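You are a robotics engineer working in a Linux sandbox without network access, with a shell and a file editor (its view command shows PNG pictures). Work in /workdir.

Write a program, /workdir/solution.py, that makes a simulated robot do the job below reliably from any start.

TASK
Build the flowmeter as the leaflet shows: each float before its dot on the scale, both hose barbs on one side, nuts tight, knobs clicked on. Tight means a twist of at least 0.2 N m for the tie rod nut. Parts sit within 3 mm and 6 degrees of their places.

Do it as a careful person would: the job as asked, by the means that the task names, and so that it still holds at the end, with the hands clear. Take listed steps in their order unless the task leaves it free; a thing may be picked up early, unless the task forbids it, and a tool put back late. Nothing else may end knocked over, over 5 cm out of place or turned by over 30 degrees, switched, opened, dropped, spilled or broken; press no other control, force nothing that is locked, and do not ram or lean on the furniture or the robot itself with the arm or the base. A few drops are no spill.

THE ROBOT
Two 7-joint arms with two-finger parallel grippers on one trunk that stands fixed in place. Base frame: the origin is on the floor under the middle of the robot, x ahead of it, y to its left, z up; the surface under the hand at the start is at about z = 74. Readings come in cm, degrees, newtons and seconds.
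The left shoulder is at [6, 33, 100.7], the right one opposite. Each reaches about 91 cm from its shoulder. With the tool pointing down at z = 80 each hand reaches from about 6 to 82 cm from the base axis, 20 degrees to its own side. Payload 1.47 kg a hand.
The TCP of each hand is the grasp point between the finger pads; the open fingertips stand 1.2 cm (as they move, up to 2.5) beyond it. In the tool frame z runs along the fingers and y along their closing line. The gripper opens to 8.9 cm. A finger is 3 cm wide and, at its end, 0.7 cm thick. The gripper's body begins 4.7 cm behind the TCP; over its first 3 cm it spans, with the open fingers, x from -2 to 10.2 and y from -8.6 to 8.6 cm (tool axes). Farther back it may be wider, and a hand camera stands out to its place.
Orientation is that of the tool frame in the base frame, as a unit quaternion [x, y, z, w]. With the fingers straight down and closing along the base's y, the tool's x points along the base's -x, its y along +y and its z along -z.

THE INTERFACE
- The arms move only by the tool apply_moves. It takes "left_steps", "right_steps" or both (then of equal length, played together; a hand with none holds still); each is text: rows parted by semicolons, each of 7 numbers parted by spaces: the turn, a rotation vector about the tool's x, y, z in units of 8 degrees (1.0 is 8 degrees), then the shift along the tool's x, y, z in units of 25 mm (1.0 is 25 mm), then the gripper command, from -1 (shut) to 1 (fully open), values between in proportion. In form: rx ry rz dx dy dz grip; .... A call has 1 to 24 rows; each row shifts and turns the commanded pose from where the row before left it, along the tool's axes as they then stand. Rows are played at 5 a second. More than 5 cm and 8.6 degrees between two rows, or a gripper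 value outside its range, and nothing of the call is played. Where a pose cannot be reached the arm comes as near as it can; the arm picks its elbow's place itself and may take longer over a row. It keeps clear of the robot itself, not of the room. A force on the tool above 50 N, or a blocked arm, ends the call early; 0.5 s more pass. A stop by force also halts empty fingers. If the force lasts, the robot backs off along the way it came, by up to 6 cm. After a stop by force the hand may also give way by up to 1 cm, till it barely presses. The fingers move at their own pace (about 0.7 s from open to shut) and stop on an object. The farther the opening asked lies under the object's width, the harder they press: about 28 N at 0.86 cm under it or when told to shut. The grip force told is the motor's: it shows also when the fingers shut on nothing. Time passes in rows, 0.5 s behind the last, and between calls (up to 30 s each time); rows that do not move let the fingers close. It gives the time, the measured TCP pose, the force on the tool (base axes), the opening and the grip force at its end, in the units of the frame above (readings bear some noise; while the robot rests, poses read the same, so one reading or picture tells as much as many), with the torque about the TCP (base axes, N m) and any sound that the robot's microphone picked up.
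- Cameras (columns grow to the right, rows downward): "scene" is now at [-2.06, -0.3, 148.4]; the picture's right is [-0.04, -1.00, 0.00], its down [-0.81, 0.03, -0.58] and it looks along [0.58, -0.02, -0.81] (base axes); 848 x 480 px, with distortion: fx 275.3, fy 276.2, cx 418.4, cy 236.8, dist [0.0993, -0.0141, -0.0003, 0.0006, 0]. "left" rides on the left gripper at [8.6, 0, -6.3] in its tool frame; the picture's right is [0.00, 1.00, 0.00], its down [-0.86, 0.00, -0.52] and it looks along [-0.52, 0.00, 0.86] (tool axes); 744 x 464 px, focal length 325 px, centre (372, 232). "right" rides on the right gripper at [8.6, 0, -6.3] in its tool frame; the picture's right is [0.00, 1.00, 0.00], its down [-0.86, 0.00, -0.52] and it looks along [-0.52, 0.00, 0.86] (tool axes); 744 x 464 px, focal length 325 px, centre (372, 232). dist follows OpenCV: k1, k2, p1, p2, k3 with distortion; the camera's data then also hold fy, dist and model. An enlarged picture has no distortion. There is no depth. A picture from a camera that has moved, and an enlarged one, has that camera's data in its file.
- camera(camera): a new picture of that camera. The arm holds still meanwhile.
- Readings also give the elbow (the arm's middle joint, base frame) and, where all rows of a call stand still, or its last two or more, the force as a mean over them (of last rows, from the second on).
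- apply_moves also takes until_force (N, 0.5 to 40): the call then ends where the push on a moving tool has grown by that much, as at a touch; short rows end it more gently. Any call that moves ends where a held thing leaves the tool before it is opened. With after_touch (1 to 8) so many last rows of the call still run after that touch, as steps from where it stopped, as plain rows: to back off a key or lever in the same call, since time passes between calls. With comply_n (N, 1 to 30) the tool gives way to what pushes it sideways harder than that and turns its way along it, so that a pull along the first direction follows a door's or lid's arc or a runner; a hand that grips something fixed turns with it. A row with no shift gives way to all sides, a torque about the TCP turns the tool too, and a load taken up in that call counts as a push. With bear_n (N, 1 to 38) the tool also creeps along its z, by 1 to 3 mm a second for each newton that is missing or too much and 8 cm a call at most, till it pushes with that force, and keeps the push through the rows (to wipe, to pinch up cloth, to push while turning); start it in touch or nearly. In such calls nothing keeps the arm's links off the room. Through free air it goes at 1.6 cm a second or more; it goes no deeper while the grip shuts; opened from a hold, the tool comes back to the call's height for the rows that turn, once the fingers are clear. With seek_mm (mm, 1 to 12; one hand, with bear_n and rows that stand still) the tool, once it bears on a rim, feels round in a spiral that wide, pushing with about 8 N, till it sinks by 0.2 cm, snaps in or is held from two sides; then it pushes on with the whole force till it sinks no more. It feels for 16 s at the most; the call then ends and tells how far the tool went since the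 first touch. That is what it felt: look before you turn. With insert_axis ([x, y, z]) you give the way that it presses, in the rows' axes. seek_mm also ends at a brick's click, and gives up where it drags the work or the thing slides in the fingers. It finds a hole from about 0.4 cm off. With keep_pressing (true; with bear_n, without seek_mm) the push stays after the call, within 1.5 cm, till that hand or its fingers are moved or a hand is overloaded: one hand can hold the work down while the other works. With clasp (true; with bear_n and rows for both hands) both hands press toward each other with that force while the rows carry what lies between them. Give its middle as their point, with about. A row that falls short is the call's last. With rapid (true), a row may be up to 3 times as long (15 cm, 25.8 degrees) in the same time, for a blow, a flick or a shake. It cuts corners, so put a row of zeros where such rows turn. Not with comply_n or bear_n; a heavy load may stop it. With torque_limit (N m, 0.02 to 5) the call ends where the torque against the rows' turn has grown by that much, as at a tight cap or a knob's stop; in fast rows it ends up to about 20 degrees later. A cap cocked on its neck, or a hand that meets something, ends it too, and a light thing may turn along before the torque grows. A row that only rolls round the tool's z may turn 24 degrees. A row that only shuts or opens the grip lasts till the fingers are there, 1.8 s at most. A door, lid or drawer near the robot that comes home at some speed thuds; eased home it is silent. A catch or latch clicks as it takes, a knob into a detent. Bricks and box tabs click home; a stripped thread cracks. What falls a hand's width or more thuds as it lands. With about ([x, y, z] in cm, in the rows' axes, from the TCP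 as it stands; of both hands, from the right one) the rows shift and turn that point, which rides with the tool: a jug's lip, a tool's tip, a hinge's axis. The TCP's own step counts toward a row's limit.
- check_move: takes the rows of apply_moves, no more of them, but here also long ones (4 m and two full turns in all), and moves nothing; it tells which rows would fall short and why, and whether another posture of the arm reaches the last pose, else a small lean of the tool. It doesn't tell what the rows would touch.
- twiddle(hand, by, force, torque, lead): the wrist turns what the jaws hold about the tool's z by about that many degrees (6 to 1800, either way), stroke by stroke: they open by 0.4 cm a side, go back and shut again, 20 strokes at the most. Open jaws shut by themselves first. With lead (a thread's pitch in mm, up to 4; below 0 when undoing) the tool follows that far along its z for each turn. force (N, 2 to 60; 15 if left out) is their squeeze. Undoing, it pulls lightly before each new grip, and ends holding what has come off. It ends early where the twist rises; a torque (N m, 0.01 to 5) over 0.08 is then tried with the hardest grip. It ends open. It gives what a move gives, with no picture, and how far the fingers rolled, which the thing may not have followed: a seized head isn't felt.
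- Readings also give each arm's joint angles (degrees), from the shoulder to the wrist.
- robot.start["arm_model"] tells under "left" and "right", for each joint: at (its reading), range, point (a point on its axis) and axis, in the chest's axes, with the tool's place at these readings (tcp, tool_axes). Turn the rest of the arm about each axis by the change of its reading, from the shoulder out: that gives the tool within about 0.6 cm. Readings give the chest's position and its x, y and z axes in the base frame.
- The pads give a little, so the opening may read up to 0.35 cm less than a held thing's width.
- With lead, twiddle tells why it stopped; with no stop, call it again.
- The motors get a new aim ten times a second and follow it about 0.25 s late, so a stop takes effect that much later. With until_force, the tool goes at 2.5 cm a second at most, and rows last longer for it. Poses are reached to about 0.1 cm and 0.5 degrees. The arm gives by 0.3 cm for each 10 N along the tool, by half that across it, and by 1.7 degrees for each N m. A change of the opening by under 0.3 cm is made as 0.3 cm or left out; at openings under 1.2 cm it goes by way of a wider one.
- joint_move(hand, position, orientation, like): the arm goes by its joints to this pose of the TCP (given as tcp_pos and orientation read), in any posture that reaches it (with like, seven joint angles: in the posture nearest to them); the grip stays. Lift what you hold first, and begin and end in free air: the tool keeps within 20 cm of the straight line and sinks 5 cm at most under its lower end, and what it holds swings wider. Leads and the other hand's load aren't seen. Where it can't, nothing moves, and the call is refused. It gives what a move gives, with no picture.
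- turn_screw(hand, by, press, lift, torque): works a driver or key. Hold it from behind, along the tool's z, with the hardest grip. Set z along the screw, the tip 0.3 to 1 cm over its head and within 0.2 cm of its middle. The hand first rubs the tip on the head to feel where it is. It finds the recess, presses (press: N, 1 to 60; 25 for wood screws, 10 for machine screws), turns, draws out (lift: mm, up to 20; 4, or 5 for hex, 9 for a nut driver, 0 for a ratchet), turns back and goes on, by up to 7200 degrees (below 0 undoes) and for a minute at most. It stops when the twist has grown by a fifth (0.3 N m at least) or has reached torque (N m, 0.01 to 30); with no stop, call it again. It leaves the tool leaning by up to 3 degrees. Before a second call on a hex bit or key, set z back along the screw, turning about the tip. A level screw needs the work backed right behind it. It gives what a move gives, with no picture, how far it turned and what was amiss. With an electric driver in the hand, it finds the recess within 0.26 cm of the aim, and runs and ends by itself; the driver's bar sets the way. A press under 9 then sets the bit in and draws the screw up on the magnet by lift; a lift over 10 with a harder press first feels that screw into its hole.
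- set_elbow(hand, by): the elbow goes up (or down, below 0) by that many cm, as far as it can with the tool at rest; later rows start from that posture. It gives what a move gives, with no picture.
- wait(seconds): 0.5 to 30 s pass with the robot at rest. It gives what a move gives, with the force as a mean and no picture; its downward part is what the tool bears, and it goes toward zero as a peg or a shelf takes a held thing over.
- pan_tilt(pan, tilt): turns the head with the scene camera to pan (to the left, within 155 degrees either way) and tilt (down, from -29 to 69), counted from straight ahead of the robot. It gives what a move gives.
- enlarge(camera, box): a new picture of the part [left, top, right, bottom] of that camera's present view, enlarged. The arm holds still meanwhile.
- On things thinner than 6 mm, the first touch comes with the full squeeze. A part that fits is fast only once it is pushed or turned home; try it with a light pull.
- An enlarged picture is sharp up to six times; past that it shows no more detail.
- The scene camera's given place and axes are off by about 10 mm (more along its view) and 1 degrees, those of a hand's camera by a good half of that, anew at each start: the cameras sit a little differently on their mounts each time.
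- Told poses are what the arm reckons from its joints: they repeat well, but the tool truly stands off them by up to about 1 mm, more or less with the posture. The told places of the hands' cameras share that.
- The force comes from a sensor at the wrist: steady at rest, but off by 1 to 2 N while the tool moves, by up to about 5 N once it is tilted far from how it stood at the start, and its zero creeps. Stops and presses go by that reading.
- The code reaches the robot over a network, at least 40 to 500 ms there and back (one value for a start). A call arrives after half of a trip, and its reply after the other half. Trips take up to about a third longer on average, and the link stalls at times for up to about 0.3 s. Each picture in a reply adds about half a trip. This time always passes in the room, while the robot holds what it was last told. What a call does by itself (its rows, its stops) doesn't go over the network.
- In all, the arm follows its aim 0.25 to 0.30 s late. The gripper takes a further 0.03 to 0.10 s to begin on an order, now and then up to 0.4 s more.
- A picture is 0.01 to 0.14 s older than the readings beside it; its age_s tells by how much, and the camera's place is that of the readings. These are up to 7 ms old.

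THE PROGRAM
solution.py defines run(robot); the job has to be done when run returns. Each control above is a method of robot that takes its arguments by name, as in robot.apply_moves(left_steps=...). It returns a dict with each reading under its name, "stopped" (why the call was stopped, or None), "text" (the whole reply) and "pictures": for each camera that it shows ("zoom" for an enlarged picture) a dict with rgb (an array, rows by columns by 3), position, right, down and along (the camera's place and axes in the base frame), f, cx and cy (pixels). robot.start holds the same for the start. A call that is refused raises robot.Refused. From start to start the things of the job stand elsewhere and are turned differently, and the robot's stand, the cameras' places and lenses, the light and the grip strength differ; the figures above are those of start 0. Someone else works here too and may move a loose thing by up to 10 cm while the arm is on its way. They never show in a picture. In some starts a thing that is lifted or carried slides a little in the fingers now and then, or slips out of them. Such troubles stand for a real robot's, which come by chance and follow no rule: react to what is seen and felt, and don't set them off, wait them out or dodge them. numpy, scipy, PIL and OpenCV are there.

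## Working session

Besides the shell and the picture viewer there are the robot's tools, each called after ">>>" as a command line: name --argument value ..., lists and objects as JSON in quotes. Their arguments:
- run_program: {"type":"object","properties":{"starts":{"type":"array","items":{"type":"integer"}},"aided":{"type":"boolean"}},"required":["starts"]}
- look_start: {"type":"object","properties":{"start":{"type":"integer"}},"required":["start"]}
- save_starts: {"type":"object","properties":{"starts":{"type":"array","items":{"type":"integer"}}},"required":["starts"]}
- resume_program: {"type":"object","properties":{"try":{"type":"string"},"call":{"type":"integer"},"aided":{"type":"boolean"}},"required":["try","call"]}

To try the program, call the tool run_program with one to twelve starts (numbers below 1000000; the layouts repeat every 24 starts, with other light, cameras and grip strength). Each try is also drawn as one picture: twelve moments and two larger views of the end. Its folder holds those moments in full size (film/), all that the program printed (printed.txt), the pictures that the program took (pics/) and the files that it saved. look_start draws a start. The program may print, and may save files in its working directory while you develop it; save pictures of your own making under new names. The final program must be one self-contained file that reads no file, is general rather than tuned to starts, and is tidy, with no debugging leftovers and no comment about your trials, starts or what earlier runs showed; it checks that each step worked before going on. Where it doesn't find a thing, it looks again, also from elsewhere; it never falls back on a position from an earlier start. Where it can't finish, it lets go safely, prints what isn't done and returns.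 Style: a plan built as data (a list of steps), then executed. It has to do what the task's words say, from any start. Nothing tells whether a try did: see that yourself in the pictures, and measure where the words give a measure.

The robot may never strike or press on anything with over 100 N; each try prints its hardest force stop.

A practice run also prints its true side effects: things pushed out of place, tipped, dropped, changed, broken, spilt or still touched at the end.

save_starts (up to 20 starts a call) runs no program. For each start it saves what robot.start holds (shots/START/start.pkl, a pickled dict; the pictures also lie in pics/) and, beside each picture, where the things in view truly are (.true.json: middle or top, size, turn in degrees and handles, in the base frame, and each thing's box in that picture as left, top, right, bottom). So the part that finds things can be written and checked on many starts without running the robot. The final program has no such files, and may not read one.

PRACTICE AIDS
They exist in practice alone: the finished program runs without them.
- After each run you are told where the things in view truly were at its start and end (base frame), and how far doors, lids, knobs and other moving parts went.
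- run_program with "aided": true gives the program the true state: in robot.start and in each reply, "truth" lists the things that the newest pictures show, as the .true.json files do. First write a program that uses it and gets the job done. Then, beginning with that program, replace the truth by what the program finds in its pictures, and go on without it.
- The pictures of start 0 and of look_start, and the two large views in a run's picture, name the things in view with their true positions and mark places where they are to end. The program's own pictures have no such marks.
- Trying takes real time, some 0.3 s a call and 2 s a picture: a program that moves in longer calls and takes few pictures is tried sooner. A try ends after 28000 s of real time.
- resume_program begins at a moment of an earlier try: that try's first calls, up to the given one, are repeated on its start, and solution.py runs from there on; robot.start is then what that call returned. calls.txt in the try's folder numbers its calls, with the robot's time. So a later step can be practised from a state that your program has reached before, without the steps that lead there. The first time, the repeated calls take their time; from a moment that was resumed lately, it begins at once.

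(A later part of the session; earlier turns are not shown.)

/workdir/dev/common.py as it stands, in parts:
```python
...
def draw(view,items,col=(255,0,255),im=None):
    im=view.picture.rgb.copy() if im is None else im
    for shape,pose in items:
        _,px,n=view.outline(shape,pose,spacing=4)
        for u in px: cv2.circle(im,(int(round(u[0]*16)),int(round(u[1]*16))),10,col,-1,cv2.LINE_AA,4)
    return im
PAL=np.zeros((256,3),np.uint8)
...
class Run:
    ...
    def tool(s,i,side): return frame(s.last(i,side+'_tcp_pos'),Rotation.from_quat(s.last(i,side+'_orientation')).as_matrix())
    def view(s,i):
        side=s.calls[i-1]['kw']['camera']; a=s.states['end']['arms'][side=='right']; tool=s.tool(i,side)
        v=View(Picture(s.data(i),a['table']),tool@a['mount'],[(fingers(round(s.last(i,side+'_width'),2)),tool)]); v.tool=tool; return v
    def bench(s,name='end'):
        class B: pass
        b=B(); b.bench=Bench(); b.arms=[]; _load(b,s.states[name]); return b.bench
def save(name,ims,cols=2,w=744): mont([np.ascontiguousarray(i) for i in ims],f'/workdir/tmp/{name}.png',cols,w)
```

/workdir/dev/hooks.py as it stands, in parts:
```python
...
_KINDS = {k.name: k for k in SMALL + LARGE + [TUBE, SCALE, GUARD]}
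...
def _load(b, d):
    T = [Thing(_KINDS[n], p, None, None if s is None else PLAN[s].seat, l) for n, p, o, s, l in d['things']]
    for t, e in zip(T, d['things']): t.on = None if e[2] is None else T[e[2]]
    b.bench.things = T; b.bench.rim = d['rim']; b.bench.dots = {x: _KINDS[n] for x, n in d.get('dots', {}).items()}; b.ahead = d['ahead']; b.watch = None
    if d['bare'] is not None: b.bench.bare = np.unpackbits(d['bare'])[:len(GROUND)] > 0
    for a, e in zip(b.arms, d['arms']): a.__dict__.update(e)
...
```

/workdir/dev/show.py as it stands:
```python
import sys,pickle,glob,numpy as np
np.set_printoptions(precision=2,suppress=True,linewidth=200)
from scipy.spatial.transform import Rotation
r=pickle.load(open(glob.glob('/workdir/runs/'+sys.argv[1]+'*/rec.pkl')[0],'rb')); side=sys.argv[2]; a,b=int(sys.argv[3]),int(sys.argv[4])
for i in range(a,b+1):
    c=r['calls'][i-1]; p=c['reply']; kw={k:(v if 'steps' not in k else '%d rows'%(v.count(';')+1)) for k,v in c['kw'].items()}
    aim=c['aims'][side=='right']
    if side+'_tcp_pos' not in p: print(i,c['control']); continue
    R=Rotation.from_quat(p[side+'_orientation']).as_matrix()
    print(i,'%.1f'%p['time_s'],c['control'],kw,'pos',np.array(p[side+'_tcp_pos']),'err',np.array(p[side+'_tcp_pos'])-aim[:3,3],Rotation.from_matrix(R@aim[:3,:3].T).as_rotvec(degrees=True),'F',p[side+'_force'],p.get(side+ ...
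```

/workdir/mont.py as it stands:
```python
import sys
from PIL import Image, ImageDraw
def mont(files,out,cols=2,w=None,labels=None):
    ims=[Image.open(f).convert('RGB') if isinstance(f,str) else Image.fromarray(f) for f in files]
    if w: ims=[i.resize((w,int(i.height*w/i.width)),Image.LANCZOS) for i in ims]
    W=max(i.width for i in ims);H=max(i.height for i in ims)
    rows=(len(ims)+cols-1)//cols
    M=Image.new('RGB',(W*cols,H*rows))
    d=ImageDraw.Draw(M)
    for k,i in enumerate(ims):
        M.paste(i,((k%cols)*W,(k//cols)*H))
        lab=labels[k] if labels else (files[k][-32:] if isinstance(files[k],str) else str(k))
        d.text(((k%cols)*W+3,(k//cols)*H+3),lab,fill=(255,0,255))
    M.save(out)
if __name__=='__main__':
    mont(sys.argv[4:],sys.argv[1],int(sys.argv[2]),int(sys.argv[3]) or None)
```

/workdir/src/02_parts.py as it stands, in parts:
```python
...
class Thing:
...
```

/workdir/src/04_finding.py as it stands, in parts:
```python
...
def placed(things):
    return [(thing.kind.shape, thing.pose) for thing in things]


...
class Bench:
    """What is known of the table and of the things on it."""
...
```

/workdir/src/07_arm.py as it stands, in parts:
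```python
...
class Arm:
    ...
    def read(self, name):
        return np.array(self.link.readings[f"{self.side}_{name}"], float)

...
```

```bash
cd /workdir && sed -n '/== tube guard/,$p' runs/014_start9/log.txt | cut -c1-200 | grep -v 'refit base' | head -170
```

```text
== tube guard  call 295  t 545 cpu 76
   [299 555s] refit stand sup 0.85/948 [0.1  0.41 0.08] rot [ 0.2 -0.1 -1.3]
   [300 555s] inspect tube guard sup 0.77/509 [ 0.13 -0.16 -0.  ] rot [-0.1 -0.  -0.9]
   [300 555s] plan right tube guard cost 3.1 lean 0/0 pick [ 69.15 -32.94  86.22] hdg -71/118 hold [ 1.9   0.   11.56] to [ 61.88 -10.96  87.91]
   [303 561s] grip tube guard 0.4 26.0 [-0.1  0.1  0.1]
   [308 572s] hold tube guard sup 0.80/468 [ 0.16  0.05 -0.15] rot [ 0.2 -0.2 -0.1]
   [312 582s]   felt [0.03 0.03 1.14] [ 0.1 -0.1  0.9]
   [316 584s] hold tube guard sup 0.79/470 [ 0.24  0.05 -0.2 ] rot [ 0.2 -0.5  0. ]
   [318 592s]   felt [0.03 0.05 0.97] [-0.1 -0.2  0.5]
   [322 595s] hold tube guard sup 0.77/467 [ 0.12 -0.03 -0.09] rot [-0.1  0.4 -0. ]
   [327 606s]   felt [0.03 0.1  0.93] [ 0.  -0.2  1.1]
   [331 608s] hold tube guard sup 0.77/465 [ 0.07 -0.01  0.02] rot [-0.1 -0.3  0. ]
   [334 617s]   felt [ 0.1  -0.01  0.95] [-0.1  0.1  0.9]
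   [338 619s] hold tube guard sup 0.81/465 [ 0.12 -0.02  0.04] rot [-0.1 -0.6 -0. ]
   [341 628s]   felt [0.08 0.02 1.  ] [-0.1  0.1  1. ]
   [345 630s] hold tube guard sup 0.70/475 [ 0.3  -0.01 -0.01] rot [-0.1 -1.5 -0. ]
   [348 640s]   felt [ 0.01 -0.06  0.78] [0.1 0.  1. ]
   [352 643s] hold tube guard sup 0.78/483 [ 0.06  0.02 -0.06] rot [ 0.1 -0.   0. ]
   [355 652s]   felt [-0.01  0.01  0.66] [-0.2  0.2  1. ]
!! [356 654s] tube guard: the tube guard does not go in
   [359 655s] hold tube guard sup 0.80/487 [ 0.07 -0.04  0.14] rot [-0.2 -0.5 -0.1]
   [362 664s]   felt [ 0.02 -0.01  0.77] [-0.1 -0.3  0.8]
   [366 667s] hold tube guard sup 0.80/495 [ 0.22  0.01 -0.06] rot [ 0.  -1.2  0. ]
   [368 675s]   felt [-0.05 -0.01  0.66] [ 0.1 -0.1  1. ]
   [372 679s] hold tube guard sup 0.79/504 [ 0.2  -0.01 -0.01] rot [-0. -1.  0.]
   [374 687s]   felt [ 0.07 -0.01  0.51] [0.1 0.4 0.8]
   [378 690s] hold tube guard sup 0.80/521 [ 0.2   0.02 -0.14] rot [ 0.1 -0.6  0.1]
   [381 700s]   felt [-0.03  0.02  0.36] [-0.3 -0.3  0.6]
   [384 703s] wide tube guard sup 0.79/221 [ 0.2  -0.55  0.18] rot [-1.3  2.1 -0.1]
   [384 703s] verify tube guard sup 0.61/166 [-0.02 -0.03  0.02] rot [ 0.3 -0.2 -0.4]
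   [387 706s] wide tube guard sup 0.60/298 [ 0.14 -0.54  1.36] rot [-0.9 -1.  -0.1]
   [387 706s] verify tube guard sup 0.41/200 [ 0.07  0.07 -0.02] rot [ 0.1  0.3 -0.1]
   [390 712s] wide tube guard sup 0.45/207 [-0.03  0.21 -0.07] rot [-0.9 -0.1  0. ]
   [390 712s] verify tube guard sup 0.44/214 [ 0.04  0.06 -0.06] rot [-0.6  0.3 -0. ]
== scale plate  call 390  t 712 cpu 119
   [392 718s] refit stand sup 0.95/672 [-0.01 -0.03  0.02] rot [ 0.1 -0.  -0.8]
   [393 718s] inspect scale plate sup 0.97/219 [-0.04  0.02  0.  ] rot [-0.  -0.3  0.2]
   [393 718s] plan right scale plate cost 4.6 lean 1/0 pick [ 74.45 -30.8   86.26] hdg -71/117 hold [ 1.9   0.   11.56] to [ 57.13 -13.56  87.82]
   [399 727s] grip scale plate 0.4 25.9 [ 0.1 -0.4  2. ]
   [404 740s] hold scale plate sup 0.91/134 [-0.02  0.    0.1 ] rot [-0.1  0.1 -0.2]
   [407 749s]   felt [ 0.01 -0.    0.1 ] [0.2 0.  0.7]
   [410 754s] verify scale plate sup 0.95/92 [ 0.01  0.01 -0.03] rot [-0.2 -0.  -0. ]
== valve block  call 410  t 754 cpu 125
   [413 762s] refit valve block sup 0.93/455 [-0.11  0.2  -0.  ] rot [-0.   0.   0.1]
   [413 762s] plan right valve block cost 1.2 lean 0/1 pick [ 45.   -14.99  76.77] hdg -95/118 hold [0.   0.   2.78] to [ 58.66 -10.66  90.2 ]
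   [417 769s] grip valve block 3.19 27.8 [-0.1 -0.5  0.1]
   [422 779s] hold valve block sup 0.91/958 [0.02 0.01 0.01] rot [ 0.1 -1.1 -0.1]
   [426 793s]   felt [ 0.05 -0.04 -0.09] [-1.3 -0.3  4.6]
   [429 797s] verify valve block sup 0.94/485 [-0.06 -0.02 -0.08] rot [-0.3  0.   0. ]
== nut 1  call 429  t 797 cpu 129
   [431 801s] examine nut sup 0.94/147 [ 50.88 -44.91  74.05] rot [0. 0. 0.]
   [431 801s] plan right nut cost 0.8 lean 0/0 pick [ 50.88 -44.91  76.95] hdg 75/118 hold [0.  0.  2.9] to [ 62.31 -17.68  93.37]
   [436 808s] grip nut 2.56 27.8 [ 0.  -0.3  0.1]
   [440 815s] hold nut sup 0.97/332 [ 0.02 -0.    0.07] rot [ 0.1  0.5 -0. ]
   [443 823s]   felt [ 0.01 -0.07  0.03] [ 0.4 -0.3  0.6]
   [443 823s] nut hold [-0.05 -0.    2.86] rot [   0.  -179.5    0.2]
   [444 832s] twiddle ['fingers rolled: 240.0', 'strokes: 2'] [ 0.   -0.08 -0.08] [-0.01 -0.13]
   [446 892s] twiddle ['fingers rolled: 930.0', 'strokes: 6'] [ 0.06 -0.05 -0.28] [ 0.02 -0.11]
   [448 952s] twiddle ['fingers rolled: 920.0', 'strokes: 6'] [ 0.11 -0.05 -0.58] [ 0.03 -0.08]
   [450 976s] twiddle ['fingers rolled: 85.0', 'strokes: 3', 'stopped: the twist at the wrist rose to the torque asked for'] [ 0.02  0.   -0.55] [ 0.02 -0.06]
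   [453 979s] verify nut sup 0.94/210 [-0.05 -0.01 -0.08] rot [-0.   0.8  0. ]
== nut 2  call 453  t 979 cpu 133
   [455 982s] examine nut sup 0.91/140 [ 51.59 -22.68  74.03] rot [0. 0. 0.]
   [455 982s] plan right nut cost 0.6 lean 0/0 pick [ 51.59 -22.68  76.83] hdg -75/-62 hold [0.  0.  2.8] to [54.85 -3.49 93.45]
   [458 987s] grip nut 2.52 27.9 [ 0.  -0.3  0.4]
   [462 993s] hold nut sup 0.97/323 [ 0.08 -0.01  0.03] rot [ 0.1 -0.1 -0. ]
   [464 999s]   felt [-0.01  0.04 -0.  ] [-0.1  0.6  0.3]
   [464 999s] nut hold [-0.04 -0.01  2.78] rot [ -0.  179.9  -0.2]
   [465 1016s] twiddle ['fingers rolled: 240.0', 'strokes: 2'] [-0.01  0.02 -0.07] [-0.05 -0.03]
   [467 1077s] twiddle ['fingers rolled: 910.0', 'strokes: 6'] [ 0.05  0.08 -0.39] [-0.01  0.03]
   [469 1139s] twiddle ['fingers rolled: 900.0', 'strokes: 6'] [ 0.06  0.06 -0.57] [0.02 0.02]
   [470 1163s] twiddle ['fingers rolled: 132.0', 'strokes: 3', 'stopped: the twist at the wrist rose to the torque asked for'] [-0.03  0.03 -0.6 ] [-0.   -0.02]
   [473 1166s] verify nut sup 0.93/213 [-0.01 -0.03 -0.04] rot [-0.2  0.9 -0. ]
== knob 1  call 473  t 1166 cpu 137
   [475 1170s] examine knob sup 0.94/145 [ 63.24 -37.05  74.05] rot [0. 0. 0.]
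   [475 1170s] plan right knob cost 0.8 lean 0/0 pick [ 63.24 -37.05  76.81] hdg -60/-77 hold [0.   0.   2.76] to [ 60.35 -14.01  93.31]
   [480 1177s] grip knob 1.99 28.2 [ 0.2 -0.4  0.4]
   [484 1183s] hold knob sup 0.97/325 [ 0.05 -0.    0.07] rot [0.1 0.1 0. ]
   [486 1192s]   felt [-0.03  0.08  0.37] [0.5 1.8 0.5]
   [490 1194s] hold knob sup 0.97/321 [ 0. -0. -0.] rot [-0. -0.  0.]
   [493 1203s]   felt [-0.03 -0.01 -0.19] [0.1 0.2 0.3]
   [498 1214s] press [] [ 0.12  0.07 -0.33] [-6.9 -2.4 19.6]
   [500 1220s] press [] [ 0.15  0.07 -0.33] [-7.5 -3.2 21. ]
   [503 1222s] verify knob sup 0.95/213 [0.06 0.06 0.08] rot [ 0.1 -0.2 -0. ]
!! [503 1222s] knob 1: the knob has not clicked on
   [507 1230s] inspect knob sup 0.92/334 [-0.07  0.01  0.03] rot [ 0.6 -0.4 -0. ]
   [507 1230s] plan right knob cost 0.3 lean 0/1 pick [ 60.32 -13.98  93.01] hdg 118/118 hold [0.   0.   2.71] to [ 60.35 -13.98  93.32]
   [510 1236s] grip knob 1.95 27.6 [ 0.2 -0.6  0.4]
   [514 1244s] hold knob sup 0.96/319 [ 0.01 -0.01  0.02] rot [0.1 0.  0. ]
   [517 1253s]   felt [-0.    0.02  0.37] [-0.9  0.   0.6]
   [521 1256s] hold knob sup 0.96/290 [-0. -0.  0.] rot [0. 0. 0.]
   [523 1264s]   felt [ 0.03 -0.02 -0.3 ] [0.1 0.1 1.5]
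   [528 1274s] press [] [ 0.1   0.05 -0.36] [-7.3 -3.7 21.4]
   [530 1280s] press [] [ 0.12  0.12 -0.37] [-6.8 -2.9 21.1]
   [533 1283s] verify knob sup 0.94/213 [0.05 0.   0.05] rot [-0.4 -0.3 -0. ]
!! [533 1283s] knob 1: the knob has not clicked on
   [536 1285s] inspect knob sup 0.94/333 [0.08 0.02 0.02] rot [-0.5 -0.2  0. ]
   [536 1285s] plan right knob cost 4.4 lean 1/1 pick [ 60.32 -13.97  93.02] hdg 73/13 hold [0.   0.   2.71] to [ 60.35 -13.95  93.34]
   [539 1291s] inspect knob sup 0.92/331 [-0.09  0.06  0.04] rot [0.4 0.4 0. ]
   [539 1291s] plan right knob cost 3.7 lean 1/1 pick [ 60.27 -13.96  92.98] hdg 73/28 hold [0.   0.   2.71] to [ 60.35 -13.95  93.34]
   [543 1299s] grip knob 1.99 28.1 [ 0.1 -0.2  0.4]
   [547 1304s] hold knob sup 0.94/322 [ 0.06 -0.02  0.06] rot [-0.   0.2  0. ]
   [551 1313s]   felt [0.01 0.03 0.36] [-0.8 -0.4  0.6]
   [555 1316s] hold knob sup 0.94/322 [ 0. -0. -0.] rot [ 0.  -0.2  0. ]
   [557 1323s]   felt [-0.02 -0.01 -0.3 ] [ 0.  -0.1 -0.2]
   [562 1333s] press [] [ 0.08 -0.03 -0.34] [-10.2  -4.3  22.8]
   [564 1339s] press [] [ 0.09 -0.05 -0.33] [-9.5 -3.9 20.7]
   [567 1342s] verify knob sup 0.93/213 [0.04 0.03 0.06] rot [ 0.2 -0.1 -0. ]
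!! [567 1342s] knob 1: the knob has not clicked on
   [570 1346s] inspect knob sup 0.90/329 [-0.14  0.05  0.03] rot [-0.3  0.1  0. ]
   [570 1346s] plan right knob cost 4.4 lean 0/1 pick [ 60.43 -13.96  93.04] hdg 162/163 hold [0.   0.   2.71] to [ 60.36 -13.92  93.33]
   [574 1354s] grip knob 1.95 27.8 [ 0.2 -0.5  0.4]
   [578 1360s] hold knob sup 0.96/323 [ 0.01 -0.    0.02] rot [ 0.1 -0.4 -0. ]
   [583 1371s]   felt [ 0.01 -0.05  0.3 ] [-0.6 -0.5  0.7]
   [588 1381s] press [] [ 0.04  0.12 -0.36] [-4.9 -2.1 18.8]
   [590 1388s]   robot: ['heard: snap']
   [590 1388s] press ['heard: snap'] [ 0.07  0.04 -0.45] [-7.2 -1.7 20.5]
   [593 1390s] verify knob sup 0.94/214 [ 0.02 -0.01 -0.01] rot [ 0.5  0.1 -0. ]
== knob 2  call 593  t 1390 cpu 171
   [595 1394s] examine knob sup 0.94/145 [ 45.   -36.85  74.03] rot [0. 0. 0.]
   [595 1394s] plan right knob cost 0.8 lean 0/0 pick [ 45.   -36.85  76.74] hdg 90/118 hold [0.   0.   2.71] to [ 58.56 -10.53  93.33]
   [598 1399s] grip knob 1.95 28.2 [ 0.1 -0.4  0.4]
   [602 1406s] hold knob sup 0.98/325 [-0.01 -0.01  0.09] rot [-0.  -0.3 -0. ]
   [606 1415s]   felt [-0.02 -0.03 -0.19] [0.  0.  1.9]
   [611 1425s]   robot: ['heard: snap']
   [611 1425s] press ['heard: snap'] [ 0.22  0.04 -0.37] [-6.5 -3.5 21.4]
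   [614 1428s] verify knob sup 0.94/215 [-0.04  0.03  0.06] rot [0.3 0.1 0. ]
== knob 3  call 614  t 1428 cpu 176
   [616 1431s] examine knob sup 0.92/148 [66.56  2.22 74.04] rot [0. 0. 0.]
   [616 1431s] plan right knob cost 2.5 lean 0/0 pick [66.56  2.22 76.76] hdg 120/118 hold [0.   0.   2.71] to [56.81 -7.25 93.25]
   [622 1439s] grip knob 1.99 27.7 [ 0.2 -0.4  0.3]
   [626 1444s] hold knob sup 0.97/327 [-0.08 -0.01  0.1 ] rot [-0.3 -0.2 -0. ]
   [628 1452s]   felt [ 0.03  0.01 -0.24] [-0.5 -1.9  0.3]
   [633 1462s] press [] [ 0.04  0.04 -0.36] [-7.8 -5.6 21.9]
   [635 1468s] press [] [ 0.07  0.07 -0.36] [-7.  -5.2 20.5]
   [638 1471s] verify knob sup 0.94/213 [-0.02 -0.02  0.06] rot [ 0.3 -0.  -0. ]
!! [638 1471s] knob 3: the knob has not clicked on
   [641 1476s] inspect knob sup 0.94/334 [-0.08 -0.09  0.03] rot [ 0.1 -0.4 -0. ]
   [641 1476s] plan right knob cost 0.3 lean 1/0 pick [56.71 -7.22 93.  ] hdg -47/-47 hold [0.   0.   2.71] to [56.8  -7.24 93.33]
   [647 1486s] grip knob 1.95 28.1 [ 1.1 -0.1  0. ]
   [651 1491s] hold knob sup 0.96/321 [ 0.03 -0.    0.03] rot [ 0.3  0.  -0. ]
   [653 1499s]   felt [-0.    0.07 -0.26] [0.3 2.5 1.1]
   [658 1510s] press [] [ 0.07  0.07 -0.39] [-6.7 -3.7 21.1]
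   [660 1516s] press [] [ 0.11  0.08 -0.37] [-7.5 -3.5 20.1]
   [663 1518s] verify knob sup 0.93/213 [0.   0.01 0.02] rot [-0.1 -0.2 -0. ]
!! [663 1518s] knob 3: the knob has not clicked on
   [666 1520s] inspect knob sup 0.93/336 [-0.02  0.01  0.  ] rot [-0.  -0.2 -0. ]
   [666 1520s] plan right knob cost 5.2 lean 0/0 pick [56.82 -7.3  92.96] hdg -93/-92 hold [0.   0.   2.76] to [56.8  -7.25 93.41]
   [669 1527s] grip knob 1.95 27.6 [ 0.3 -0.5  0. ]
   [673 1536s] hold knob sup 0.97/318 [ 0.16 -0.02  0.1 ] rot [-0.2  0.1  0. ]
   [678 1547s]   felt [ 0.06 -0.07  0.35] [-0.5 -0.3  0. ]
   [682 1549s] hold knob sup 0.97/322 [ 0. -0. -0.] rot [-0.1 -0.1  0. ]
   [684 1558s]   felt [-0.03  0.02 -0.26] [ 0.5  0.  -0.2]
   [689 1568s] press [] [ 0.09  0.04 -0.31] [-8.  -5.7 23.3]
   [691 1574s] press [] [ 0.16  0.03 -0.34] [-6.9 -5.4 21.7]
   [694 1576s] verify knob sup 0.96/212 [ 0.07 -0.03  0.06] rot [-0.1 -0.2 -0. ]
!! [694 1576s] knob 3: the knob has not clicked on
   [697 1580s] inspect knob sup 0.93/331 [-0.03  0.05  0.01] rot [ 0.1 -0.   0. ]
   [697 1580s] plan right knob cost 3.7 lean 0/0 pick [56.81 -7.23 93.  ] hdg 163/163 hold [0.   0.   2.71] to [56.78 -7.21 93.31]
   [702 1590s] grip knob 1.95 27.9 [ 0.1 -0.6  0. ]
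   [706 1595s] hold knob sup 0.97/323 [ 0.07 -0.    0.03] rot [ 0.1 -0.3  0. ]
   [711 1606s]   felt [-0.04  0.01 -0.25] [ 0.1 -0.3  1. ]
   [716 1616s]   robot: ['heard: snap']
   [716 1616s] press ['heard: snap'] [ 0.1   0.07 -0.42] [-5.1 -4.7 20.9]
   [719 1619s] verify knob sup 0.96/214 [-0.02 -0.01  0.01] rot [-0.1 -0.3 -0. ]
== stand back  call 719  t 1619 cpu 204
!! [721 1626s] The flowmeter is built.
!! [721 1626s] END cpu 204
```

```bash
cd /workdir && python dev/show.py 014_start12 left 172 188 x | cut -c1-420; python dev/show.py 014_start12 left 237 240 x | cut -c1-420;  python dev/show.py 014_start12 left 275 280 x | cut -c1-420
```

```text
172 392.0 apply_moves {'left_steps': '1 rows'} pos [65.18 32.64 89.41] err [-0.02  0.06  0.01] [-0.02 -0.17  0.01] F [-0.2, -0.2, 0.5]  M [0.03, -0.03, 0.01] w 4.0 0.2  []
173 394.8 apply_moves {'left_steps': '9 rows', 'until_force': 6} pos [65.23 32.55 86.01] err [ 0.03 -0.03 -0.01] [-0.05 -0.06 -0.1 ] F [-0.2, -0.1, 0.7]  M [0.01, -0.04, 0.01] w 4.0 0.2  []
174 396.4 apply_moves {'left_steps': '1 rows'} pos [65.24 32.54 86.04] err [ 0.01 -0.01  0.03] [ 0.01 -0.11  0.  ] F [-0.1, -0.2, 0.7] [-0.16, -0.1, 0.74] M [0.01, -0.04, 0.01] w 1.92 27.6  []
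175 399.5 apply_moves {'left_steps': '10 rows', 'until_force': 15} pos [65.24 32.54 90.55] err [ 0.01 -0.01  0.04] [-0.11 -0.01  0.12] F [-0.2, 0.1, -0.1]  M [-0.01, -0.01, 0.0] w 1.92 27.5  []
176 405.5 apply_moves {'left_steps': '21 rows'} pos [61.74 -6.91 91.22] err [-0.07 -0.01 -0.03] [ 0.11  0.17 -0.28] F [-0.1, 0.1, -0.3]  M [-0.02, -0.02, 0.01] w 1.92 27.8  []
177 camera
178 enlarge
179 410.6 apply_moves {'left_steps': '2 rows'} pos [61.76 -6.56 89.81] err [-0.04 -0.05  0.19] [-0.09 -0.25 -0.06] F [-0.5, 0.3, 2.5]  M [-0.03, -0.03, 0.03] w 1.92 28.0  []
180 411.8 apply_moves {'left_steps': '1 rows'} pos [61.72 -6.5  89.72] err [-0.03 -0.01 -0.09] [-0.24 -0.08  0.17] F [0.3, -1.1, 2.6]  M [-0.13, -0.08, 0.02] w 1.92 27.8  []
181 414.7 apply_moves {'left_steps': '23 rows', 'until_force': 8.0} pos [61.81 -6.51 89.6 ] err [ 0.06 -0.02  2.55] [-0.34  0.15  0.14] F [-1.1, 0.2, 4.3]  M [-0.02, 0.0, 0.01] w 1.92 28.4 stopped in row 9 (left hand): the force on the tool changed by as much as was asked; the commanded pose now lies on the row's line, as far along as the tool got ["stopped in row 9 (left hand): the force on the tool changed by as mu
182 416.3 apply_moves {'left_steps': '3 rows'} pos [61.78 -6.45 91.1 ] err [-0.03  0.06 -0.15] [ 0.57 -0.03  0.01] F [-0.5, 0.0, -0.1]  M [0.01, -0.05, 0.02] w 1.92 28.2  []
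183 417.5 apply_moves {'left_steps': '1 rows'} pos [61.76 -6.6  91.39] err [-0.04 -0.09  0.02] [0.13 0.03 0.08] F [-0.3, 0.1, -0.1]  M [0.0, -0.04, 0.01] w 1.92 28.0  []
184 camera
185 enlarge
186 422.5 apply_moves {'left_steps': '2 rows'} pos [61.77 -6.5  89.81] err [-0.    0.01  0.08] [-0.14  0.17 -0.06] F [-1.1, 0.3, 2.8]  M [-0.04, 0.15, 0.0] w 1.92 28.1  []
187 425.4 apply_moves {'left_steps': '23 rows', 'until_force': 8.0} pos [61.81 -6.41 89.62] err [0.04 0.09 2.54] [-0.34  0.13 -0.02] F [-1.2, 0.4, 3.3]  M [-0.03, 0.06, 0.01] w 1.92 28.5 stopped in row 10 (left hand): the force on the tool changed by as much as was asked; the commanded pose now lies on the row's line, as far along as the tool got ["stopped in row 10 (left hand): the force on the tool changed by as mu
188 427.0 apply_moves {'left_steps': '3 rows'} pos [61.79 -6.46 91.22] err [-0.02 -0.05 -0.15] [ 0.12 -0.39  0.05] F [-0.4, 0.0, -0.3]  M [0.01, -0.05, 0.02] w 1.92 27.9  []
237 514.0 apply_moves {'left_steps': '2 rows'} pos [61.62 -6.25 89.8 ] err [ 0.07 -0.    0.03] [-0.04 -0.12  0.31] F [-0.5, 0.1, 1.0]  M [0.03, -0.07, 0.03] w 1.92 27.9  []
238 515.2 apply_moves {'left_steps': '1 rows'} pos [61.51 -6.26 89.78] err [-0.01 -0.02 -0.02] [0.16 0.02 0.  ] F [-0.2, 0.4, 0.6]  M [0.03, -0.12, 0.03] w 1.92 27.4  []
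239 520.5 apply_moves {'left_steps': '23 rows', 'until_force': 8.0} pos [61.5  -6.19 88.06] err [-0.02  0.05  0.92] [-0.01 -0.01 -0.07] F [-0.4, -0.2, 1.7]  M [0.02, -0.1, 0.03] w 1.92 28.2 stopped in row 22 (left hand): the force on the tool changed by as much as was asked; the commanded pose now lies on the row's line, as far along as the tool got ["stopped in row 22 (left hand): the force on the tool changed by as
240 522.8 apply_moves {'left_steps': '6 rows'} pos [61.54 -6.16 91.51] err [ 0.04  0.03 -0.02] [0.01 0.01 0.07] F [-0.7, -0.1, 0.0]  M [0.03, -0.09, 0.02] w 1.92 28.0  []
275 585.2 apply_moves {'left_steps': '2 rows'} pos [ 48.87 -11.8   85.64] err [-0.03 -0.05  0.05] [-0.07 -0.37 -0.11] F [-0.6, -0.5, 0.4]  M [0.09, -0.09, 0.03] w 1.92 28.1  []
276 586.5 apply_moves {'left_steps': '1 rows'} pos [ 48.88 -11.7   85.65] err [0.05 0.04 0.01] [0. 0. 0.] F [-0.4, -0.3, 0.4]  M [0.08, -0.06, 0.03] w 1.92 27.8  []
277 587.7 apply_moves {'left_steps': '1 rows'} pos [ 48.87 -11.71  85.64] err [0.09 0.06 0.  ] [0. 0. 0.] F [-0.4, -0.3, 0.3]  M [0.08, -0.06, 0.02] w 1.92 28.3  []
278 589.6 apply_moves {'left_steps': '11 rows', 'until_force': 3.0} pos [ 48.82 -11.75  85.5 ] err [0.04 0.02 1.06] [0. 0. 0.] F [-0.3, -0.2, 0.9]  M [0.07, -0.08, 0.02] w 1.92 28.2 stopped in row 4 (left hand): the force on the tool changed by as much as was asked; the commanded pose now lies on the row's line, as far along as the tool got ["stopped in row 4 (left hand): the force on the tool changed by as much as w
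279 591.0 apply_moves {'left_steps': '1 rows'} pos [ 48.82 -11.75  85.5 ] err [0. 0. 0.] [0. 0. 0.] F [-0.5, -0.4, 0.7] [-0.51, -0.27, 0.69] M [0.09, -0.07, 0.03] w 2.85 0.1  []
280 593.3 apply_moves {'left_steps': '6 rows'} pos [ 48.88 -11.74  88.53] err [0.06 0.01 0.03] [-0.   -0.16  0.02] F [-0.6, -0.3, 0.5]  M [0.06, -0.09, 0.03] w 2.85 0.0  []
```

```bash
cd /workdir && cat >> dev/common.py <<'E'
def state(R,i):
    class B: pass
    b=B(); b.bench=Bench(); b.arms=[]; s=R.calls[i-1]['state']; _load(b,s); b.loads=[l and Thing(_KINDS[l[0]],l[1]) for l in s['loads']]; return b
def over(R,i,j=None,crop=None):
    """picture of call i with the state known at picture call j"""
    v=R.view(i); b=state(R,j or i); side=R.calls[i-1]['kw']['camera']; im=draw(v,placed(b.bench.things),(0,255,255)); l=b.loads[side=='right']
    if l: im=draw(v,[(l.kind.shape,v.tool@l.pose)],(255,0,255),im)
    return im
E
python - <<'E'
exec(open('dev/common.py').read())
R=Run('014_start12')
save('a',[over(R,171),R.view(177).picture.rgb,R.view(178).picture.rgb,over(R,185),over(R,184),R.view(185).picture.rgb],2,744)
E
```

```text
(no output)
```

View /workdir/tmp/a.png

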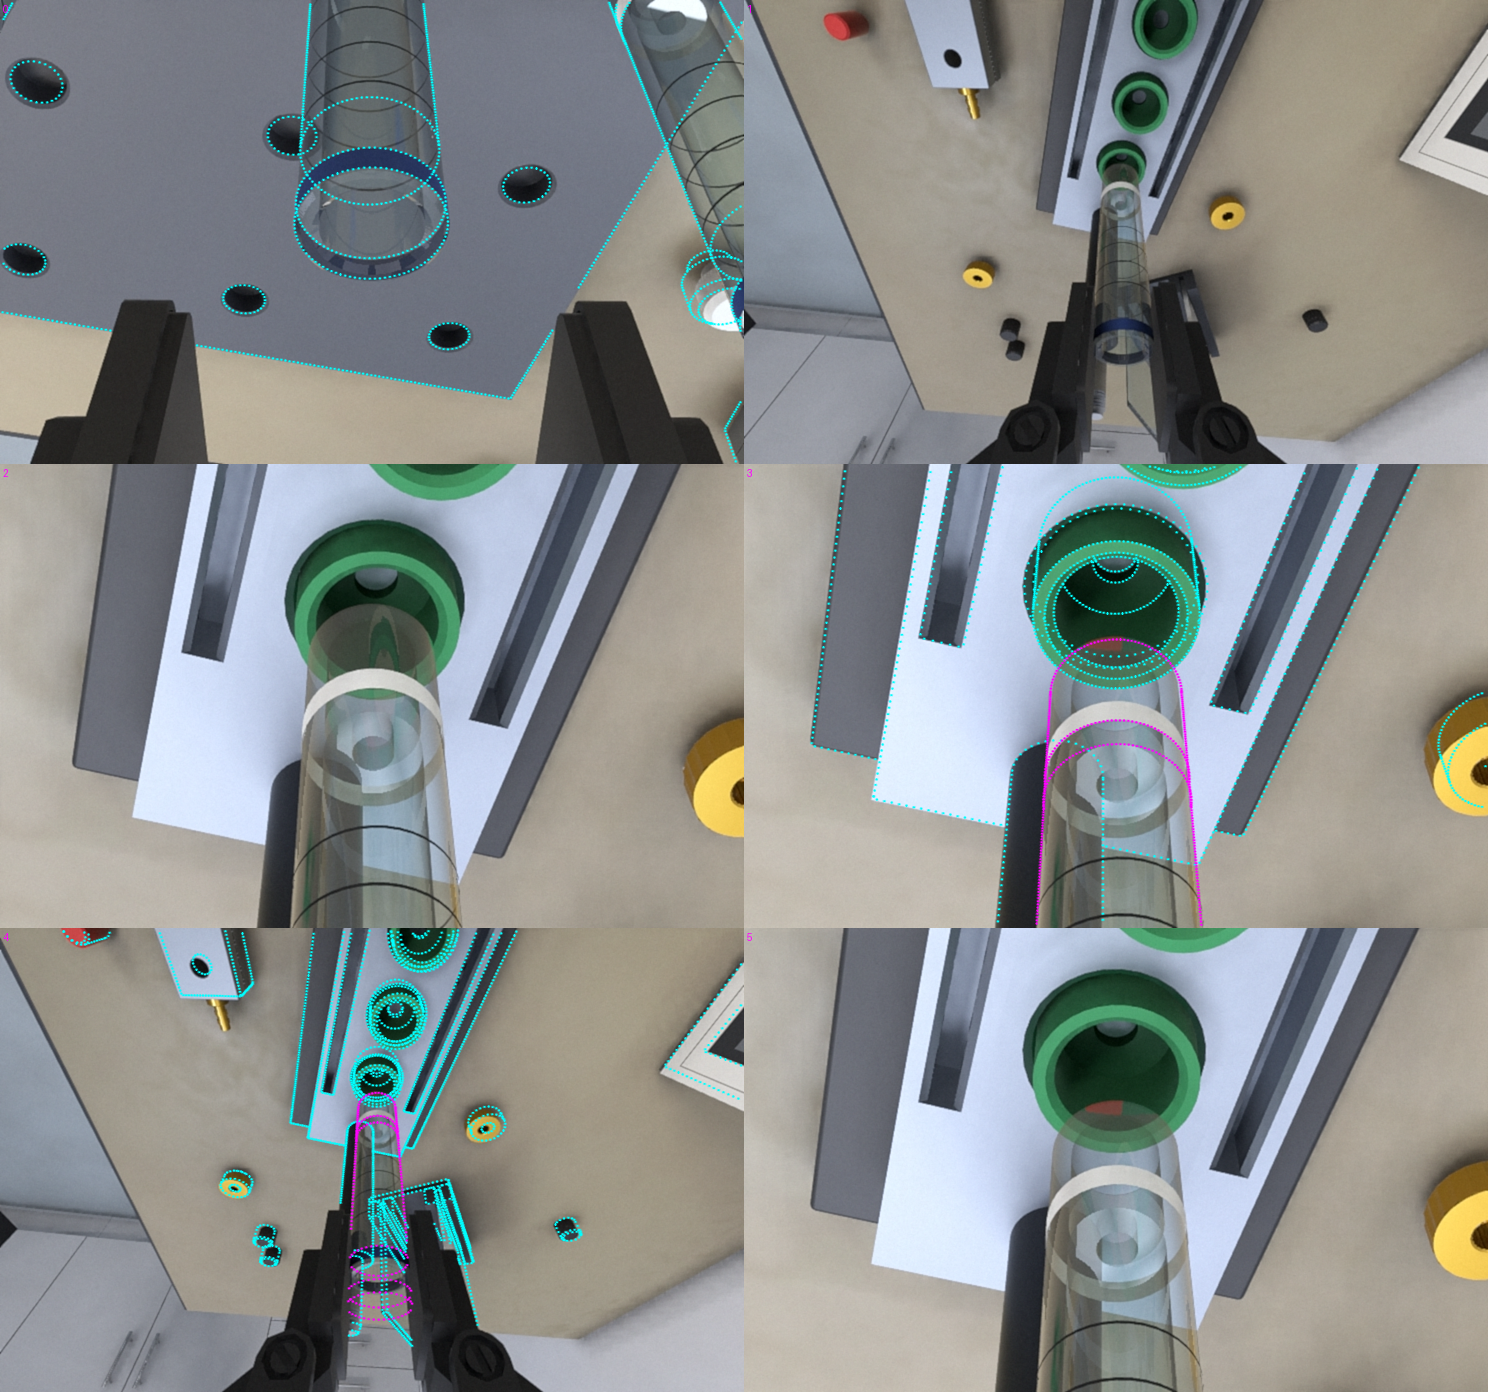

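```bash
cd /workdir && python - <<'E'
exec(open('dev/common.py').read())
R=Run('014_start9')
save('a',[over(R,300,307),R.view(307).picture.rgb,R.view(308).picture.rgb,over(R,308),R.view(384).picture.rgb,R.view(404).picture.rgb],2,744)
E
```

```text
(no output)
```

View /workdir/tmp/a.png

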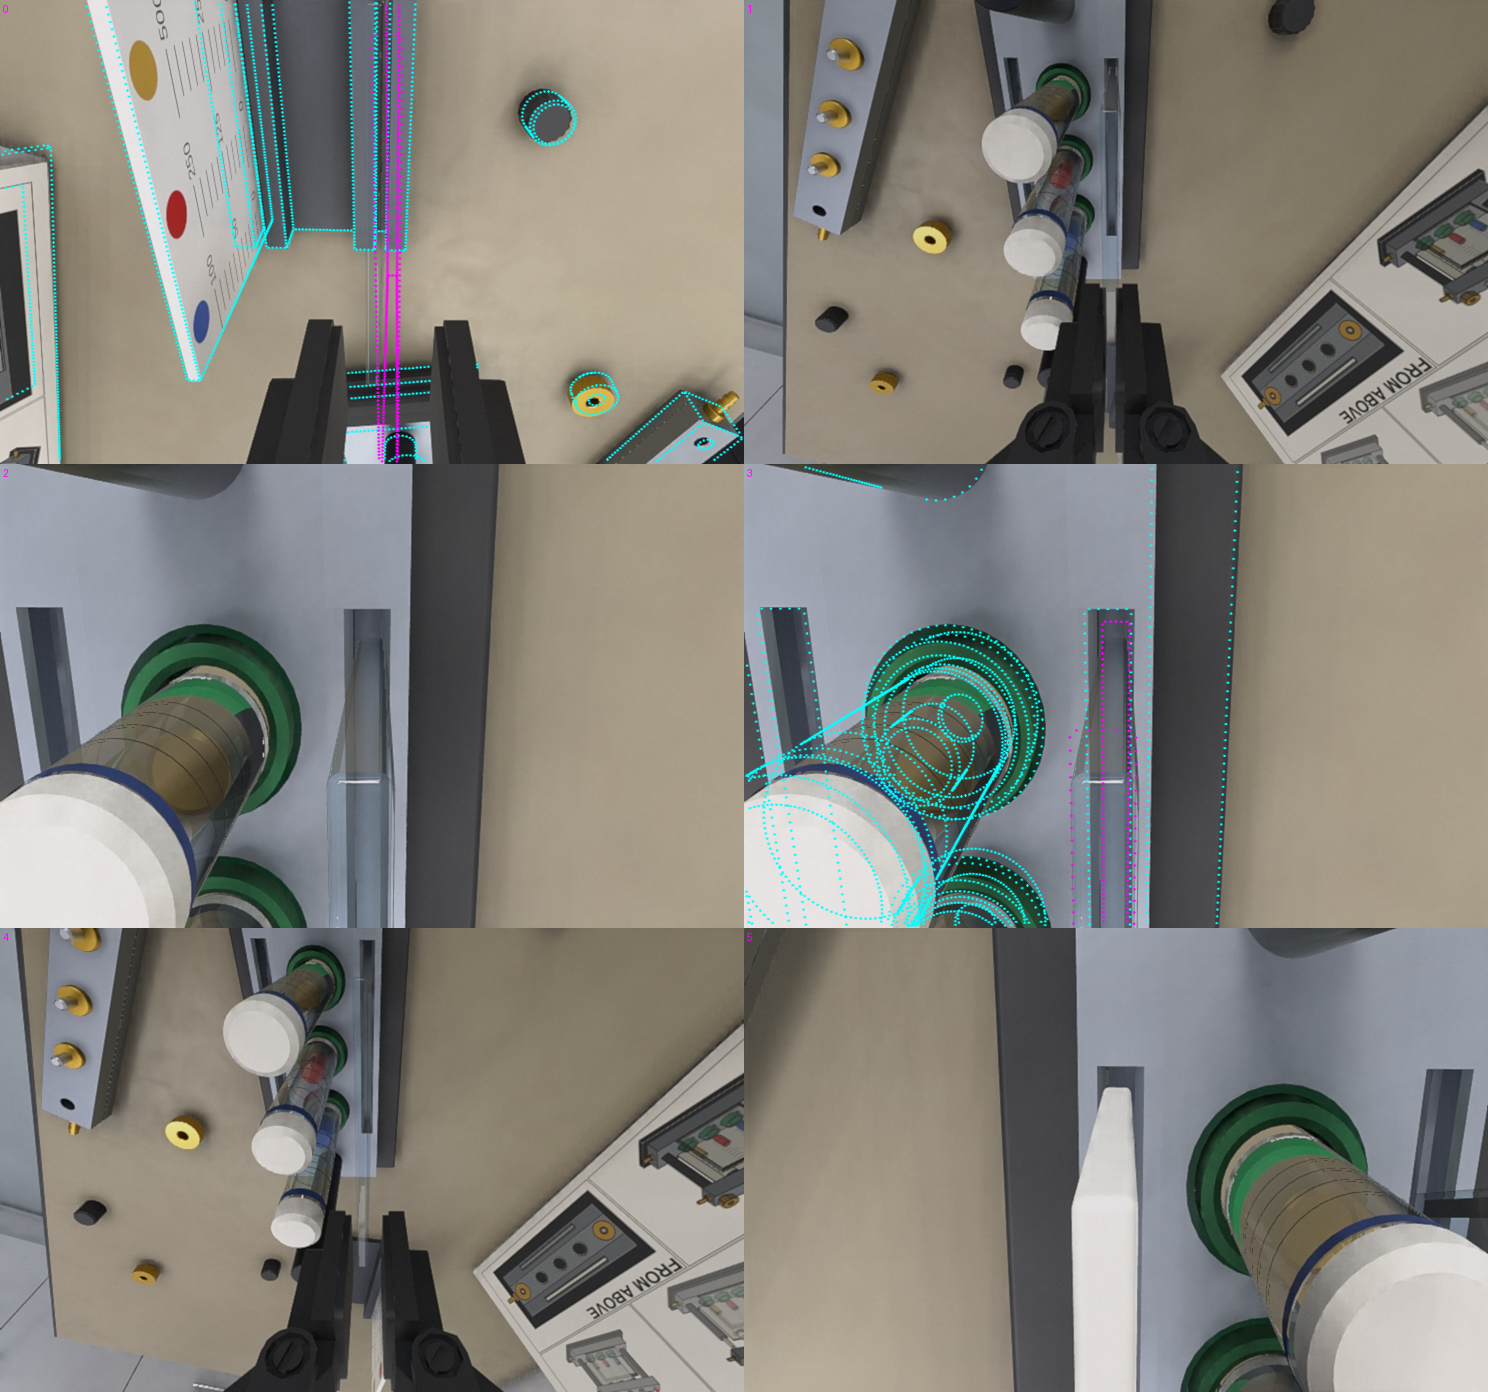

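```bash
cd /workdir && python dev/show.py 014_start9 right 492 502 x | cut -c1-700; python dev/show.py 014_start9 right 609 612 x | cut -c1-700; grep -h -E 'press' runs/013*/printed.txt | cut -c1-200
```

```text
492 1200.4 apply_moves {'right_steps': '1 rows'} pos [ 60.34 -13.86  94.19] err [ 0.03  0.04 -0.08] [0. 0. 0.] F [0.0, -0.6, 0.1]  M [0.08, 0.01, -0.03] w 1.99 27.7  []
493 1203.3 apply_moves {'right_steps': '11 rows', 'until_force': 8.0} pos [ 60.28 -13.91  93.04] err [-0.03 -0.01  0.03] [0. 0. 0.] F [0.1, -0.4, 0.4]  M [0.05, 0.01, -0.04] w 1.99 28.4  []
494 1204.4 apply_moves {'right_steps': '1 rows'} pos [ 60.27 -13.91  93.04] err [-0.04 -0.01  0.03] [0. 0. 0.] F [0.1, -0.4, 0.4] [0.12, -0.41, 0.38] M [0.06, 0.02, -0.03] w 2.79 0.1  []
495 1206.3 apply_moves {'right_steps': '6 rows'} pos [ 60.25 -13.94  96.02] err [-0.06 -0.04  0.01] [0. 0. 0.] F [-0.1, -0.5, 0.0]  M [0.06, -0.01, -0.04] w 2.79 0.0  []
496 1207.6 apply_moves {'right_steps': '1 rows'} pos [ 60.26 -13.94  96.05] err [0.01 0.   0.03] [0. 0. 0.] F [0.1, -0.4, -0.1] [0.11, -0.46, 0.15] M [0.05, 0.01, -0.04] w 0.0 22.4  []
497 1208.5 apply_moves {'right_steps': '1 rows'} pos [ 60.39 -13.93  95.46] err [0.06 0.05 0.03] [0. 0. 0.] F [0.1, -0.5, 0.4]  M [0.07, 0.01, -0.02] w 0.0 21.7  []
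498 1213.6 apply_moves {'right_steps': '22 rows', 'until_force': 32} pos [ 60.45 -13.91  94.4 ] err [0.12 0.07 1.47] [ 0.22 -0.46  0.  ] F [-6.9, -2.4, 19.6]  M [-0.01, 0.24, -0.02] w 0.0 22.4  []
499 1214.9 apply_moves {'right_steps': '3 rows'} pos [ 60.38 -13.9   95.5 ] err [0.05 0.08 0.07] [-0.43  0.2  -0.  ] F [0.0, -0.4, -0.1]  M [0.05, 0.0, -0.03] w 0.0 22.0  []
500 1220.0 apply_moves {'right_steps': '22 rows', 'until_force': 38} pos [ 60.48 -13.91  94.4 ] err [0.15 0.07 1.47] [ 0.36 -0.29  0.  ] F [-7.5, -3.2, 21.0]  M [-0.09, 0.28, -0.02] w 0.0 22.2  []
501 1221.5 apply_moves {'right_steps': '4 rows'} pos [ 60.39 -13.92  96.69] err [ 0.06  0.06 -0.04] [0.07 0.09 0.  ] F [0.1, -0.5, 0.0]  M [0.06, 0.02, -0.03] w 0.0 22.3  []
502 1222.5 apply_moves {'right_steps': '1 rows'} pos [ 60.39 -13.92  96.69] err [0. 0. 0.] [0.07 0.09 0.  ] F [-0.1, -0.5, 0.3] [0.11, -0.49, 0.2] M [0.05, -0.01, -0.03] w 2.79 0.0  []
609 1419.3 apply_moves {'right_steps': '1 rows'} pos [ 58.51 -10.66  95.95] err [0.   0.   0.01] [0. 0. 0.] F [0.2, -0.5, 0.2] [0.26, -0.56, 0.21] M [0.06, 0.05, -0.03] w 0.0 22.2  []
610 1420.2 apply_moves {'right_steps': '1 rows'} pos [ 58.63 -10.66  95.32] err [ 0.05 -0.03 -0.05] [-0.1   0.06  0.  ] F [0.2, -0.4, 0.4]  M [0.04, 0.04, -0.03] w 0.0 22.9  []
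611 1425.1 apply_moves {'right_steps': '21 rows', 'until_force': 32} pos [ 58.8  -10.59  94.3 ] err [0.22 0.04 1.43] [ 0.12 -0.47  0.16] F [-6.5, -3.5, 21.4]  M [-0.05, 0.29, -0.03] w 0.0 21.9  ['heard: snap']
612 1426.6 apply_moves {'right_steps': '4 rows'} pos [ 58.58 -10.62  96.69] err [0.   0.01 0.02] [ 0.   -0.    0.16] F [0.4, -0.4, 0.0]  M [0.05, 0.05, -0.03] w 0.0 22.8  []
   [508 1350s] press True ['heard: snap', "stopped in row 24 (right hand): the force on the tool changed by as much as was asked; the commanded pose now lies on the row's line, as far along as the too
   [533 1400s] press False [] [ 0.67 -0.26 -0.73] [-1.9 -9.  28.5]
   [560 1453s] press True ['heard: snap', "stopped in row 24 (right hand): the force on the tool changed by as much as was asked; the commanded pose now lies on the row's line, as far along as the too
```

```bash
cd /workdir && python - <<'E'
exec(open('dev/common.py').read())
ims=[]
for r,cs in (('014_start8',(149,164)),('014_start0',(202,)),('014_start9',(224,241)),('014_start21',(261,))):
    R=Run(r)
    for c in cs:
        v=R.view(c); ims+=[v.picture.rgb,PAL[v.picture.colours]]
save('a',ims,4,450)
E
```

```text
(no output)
```

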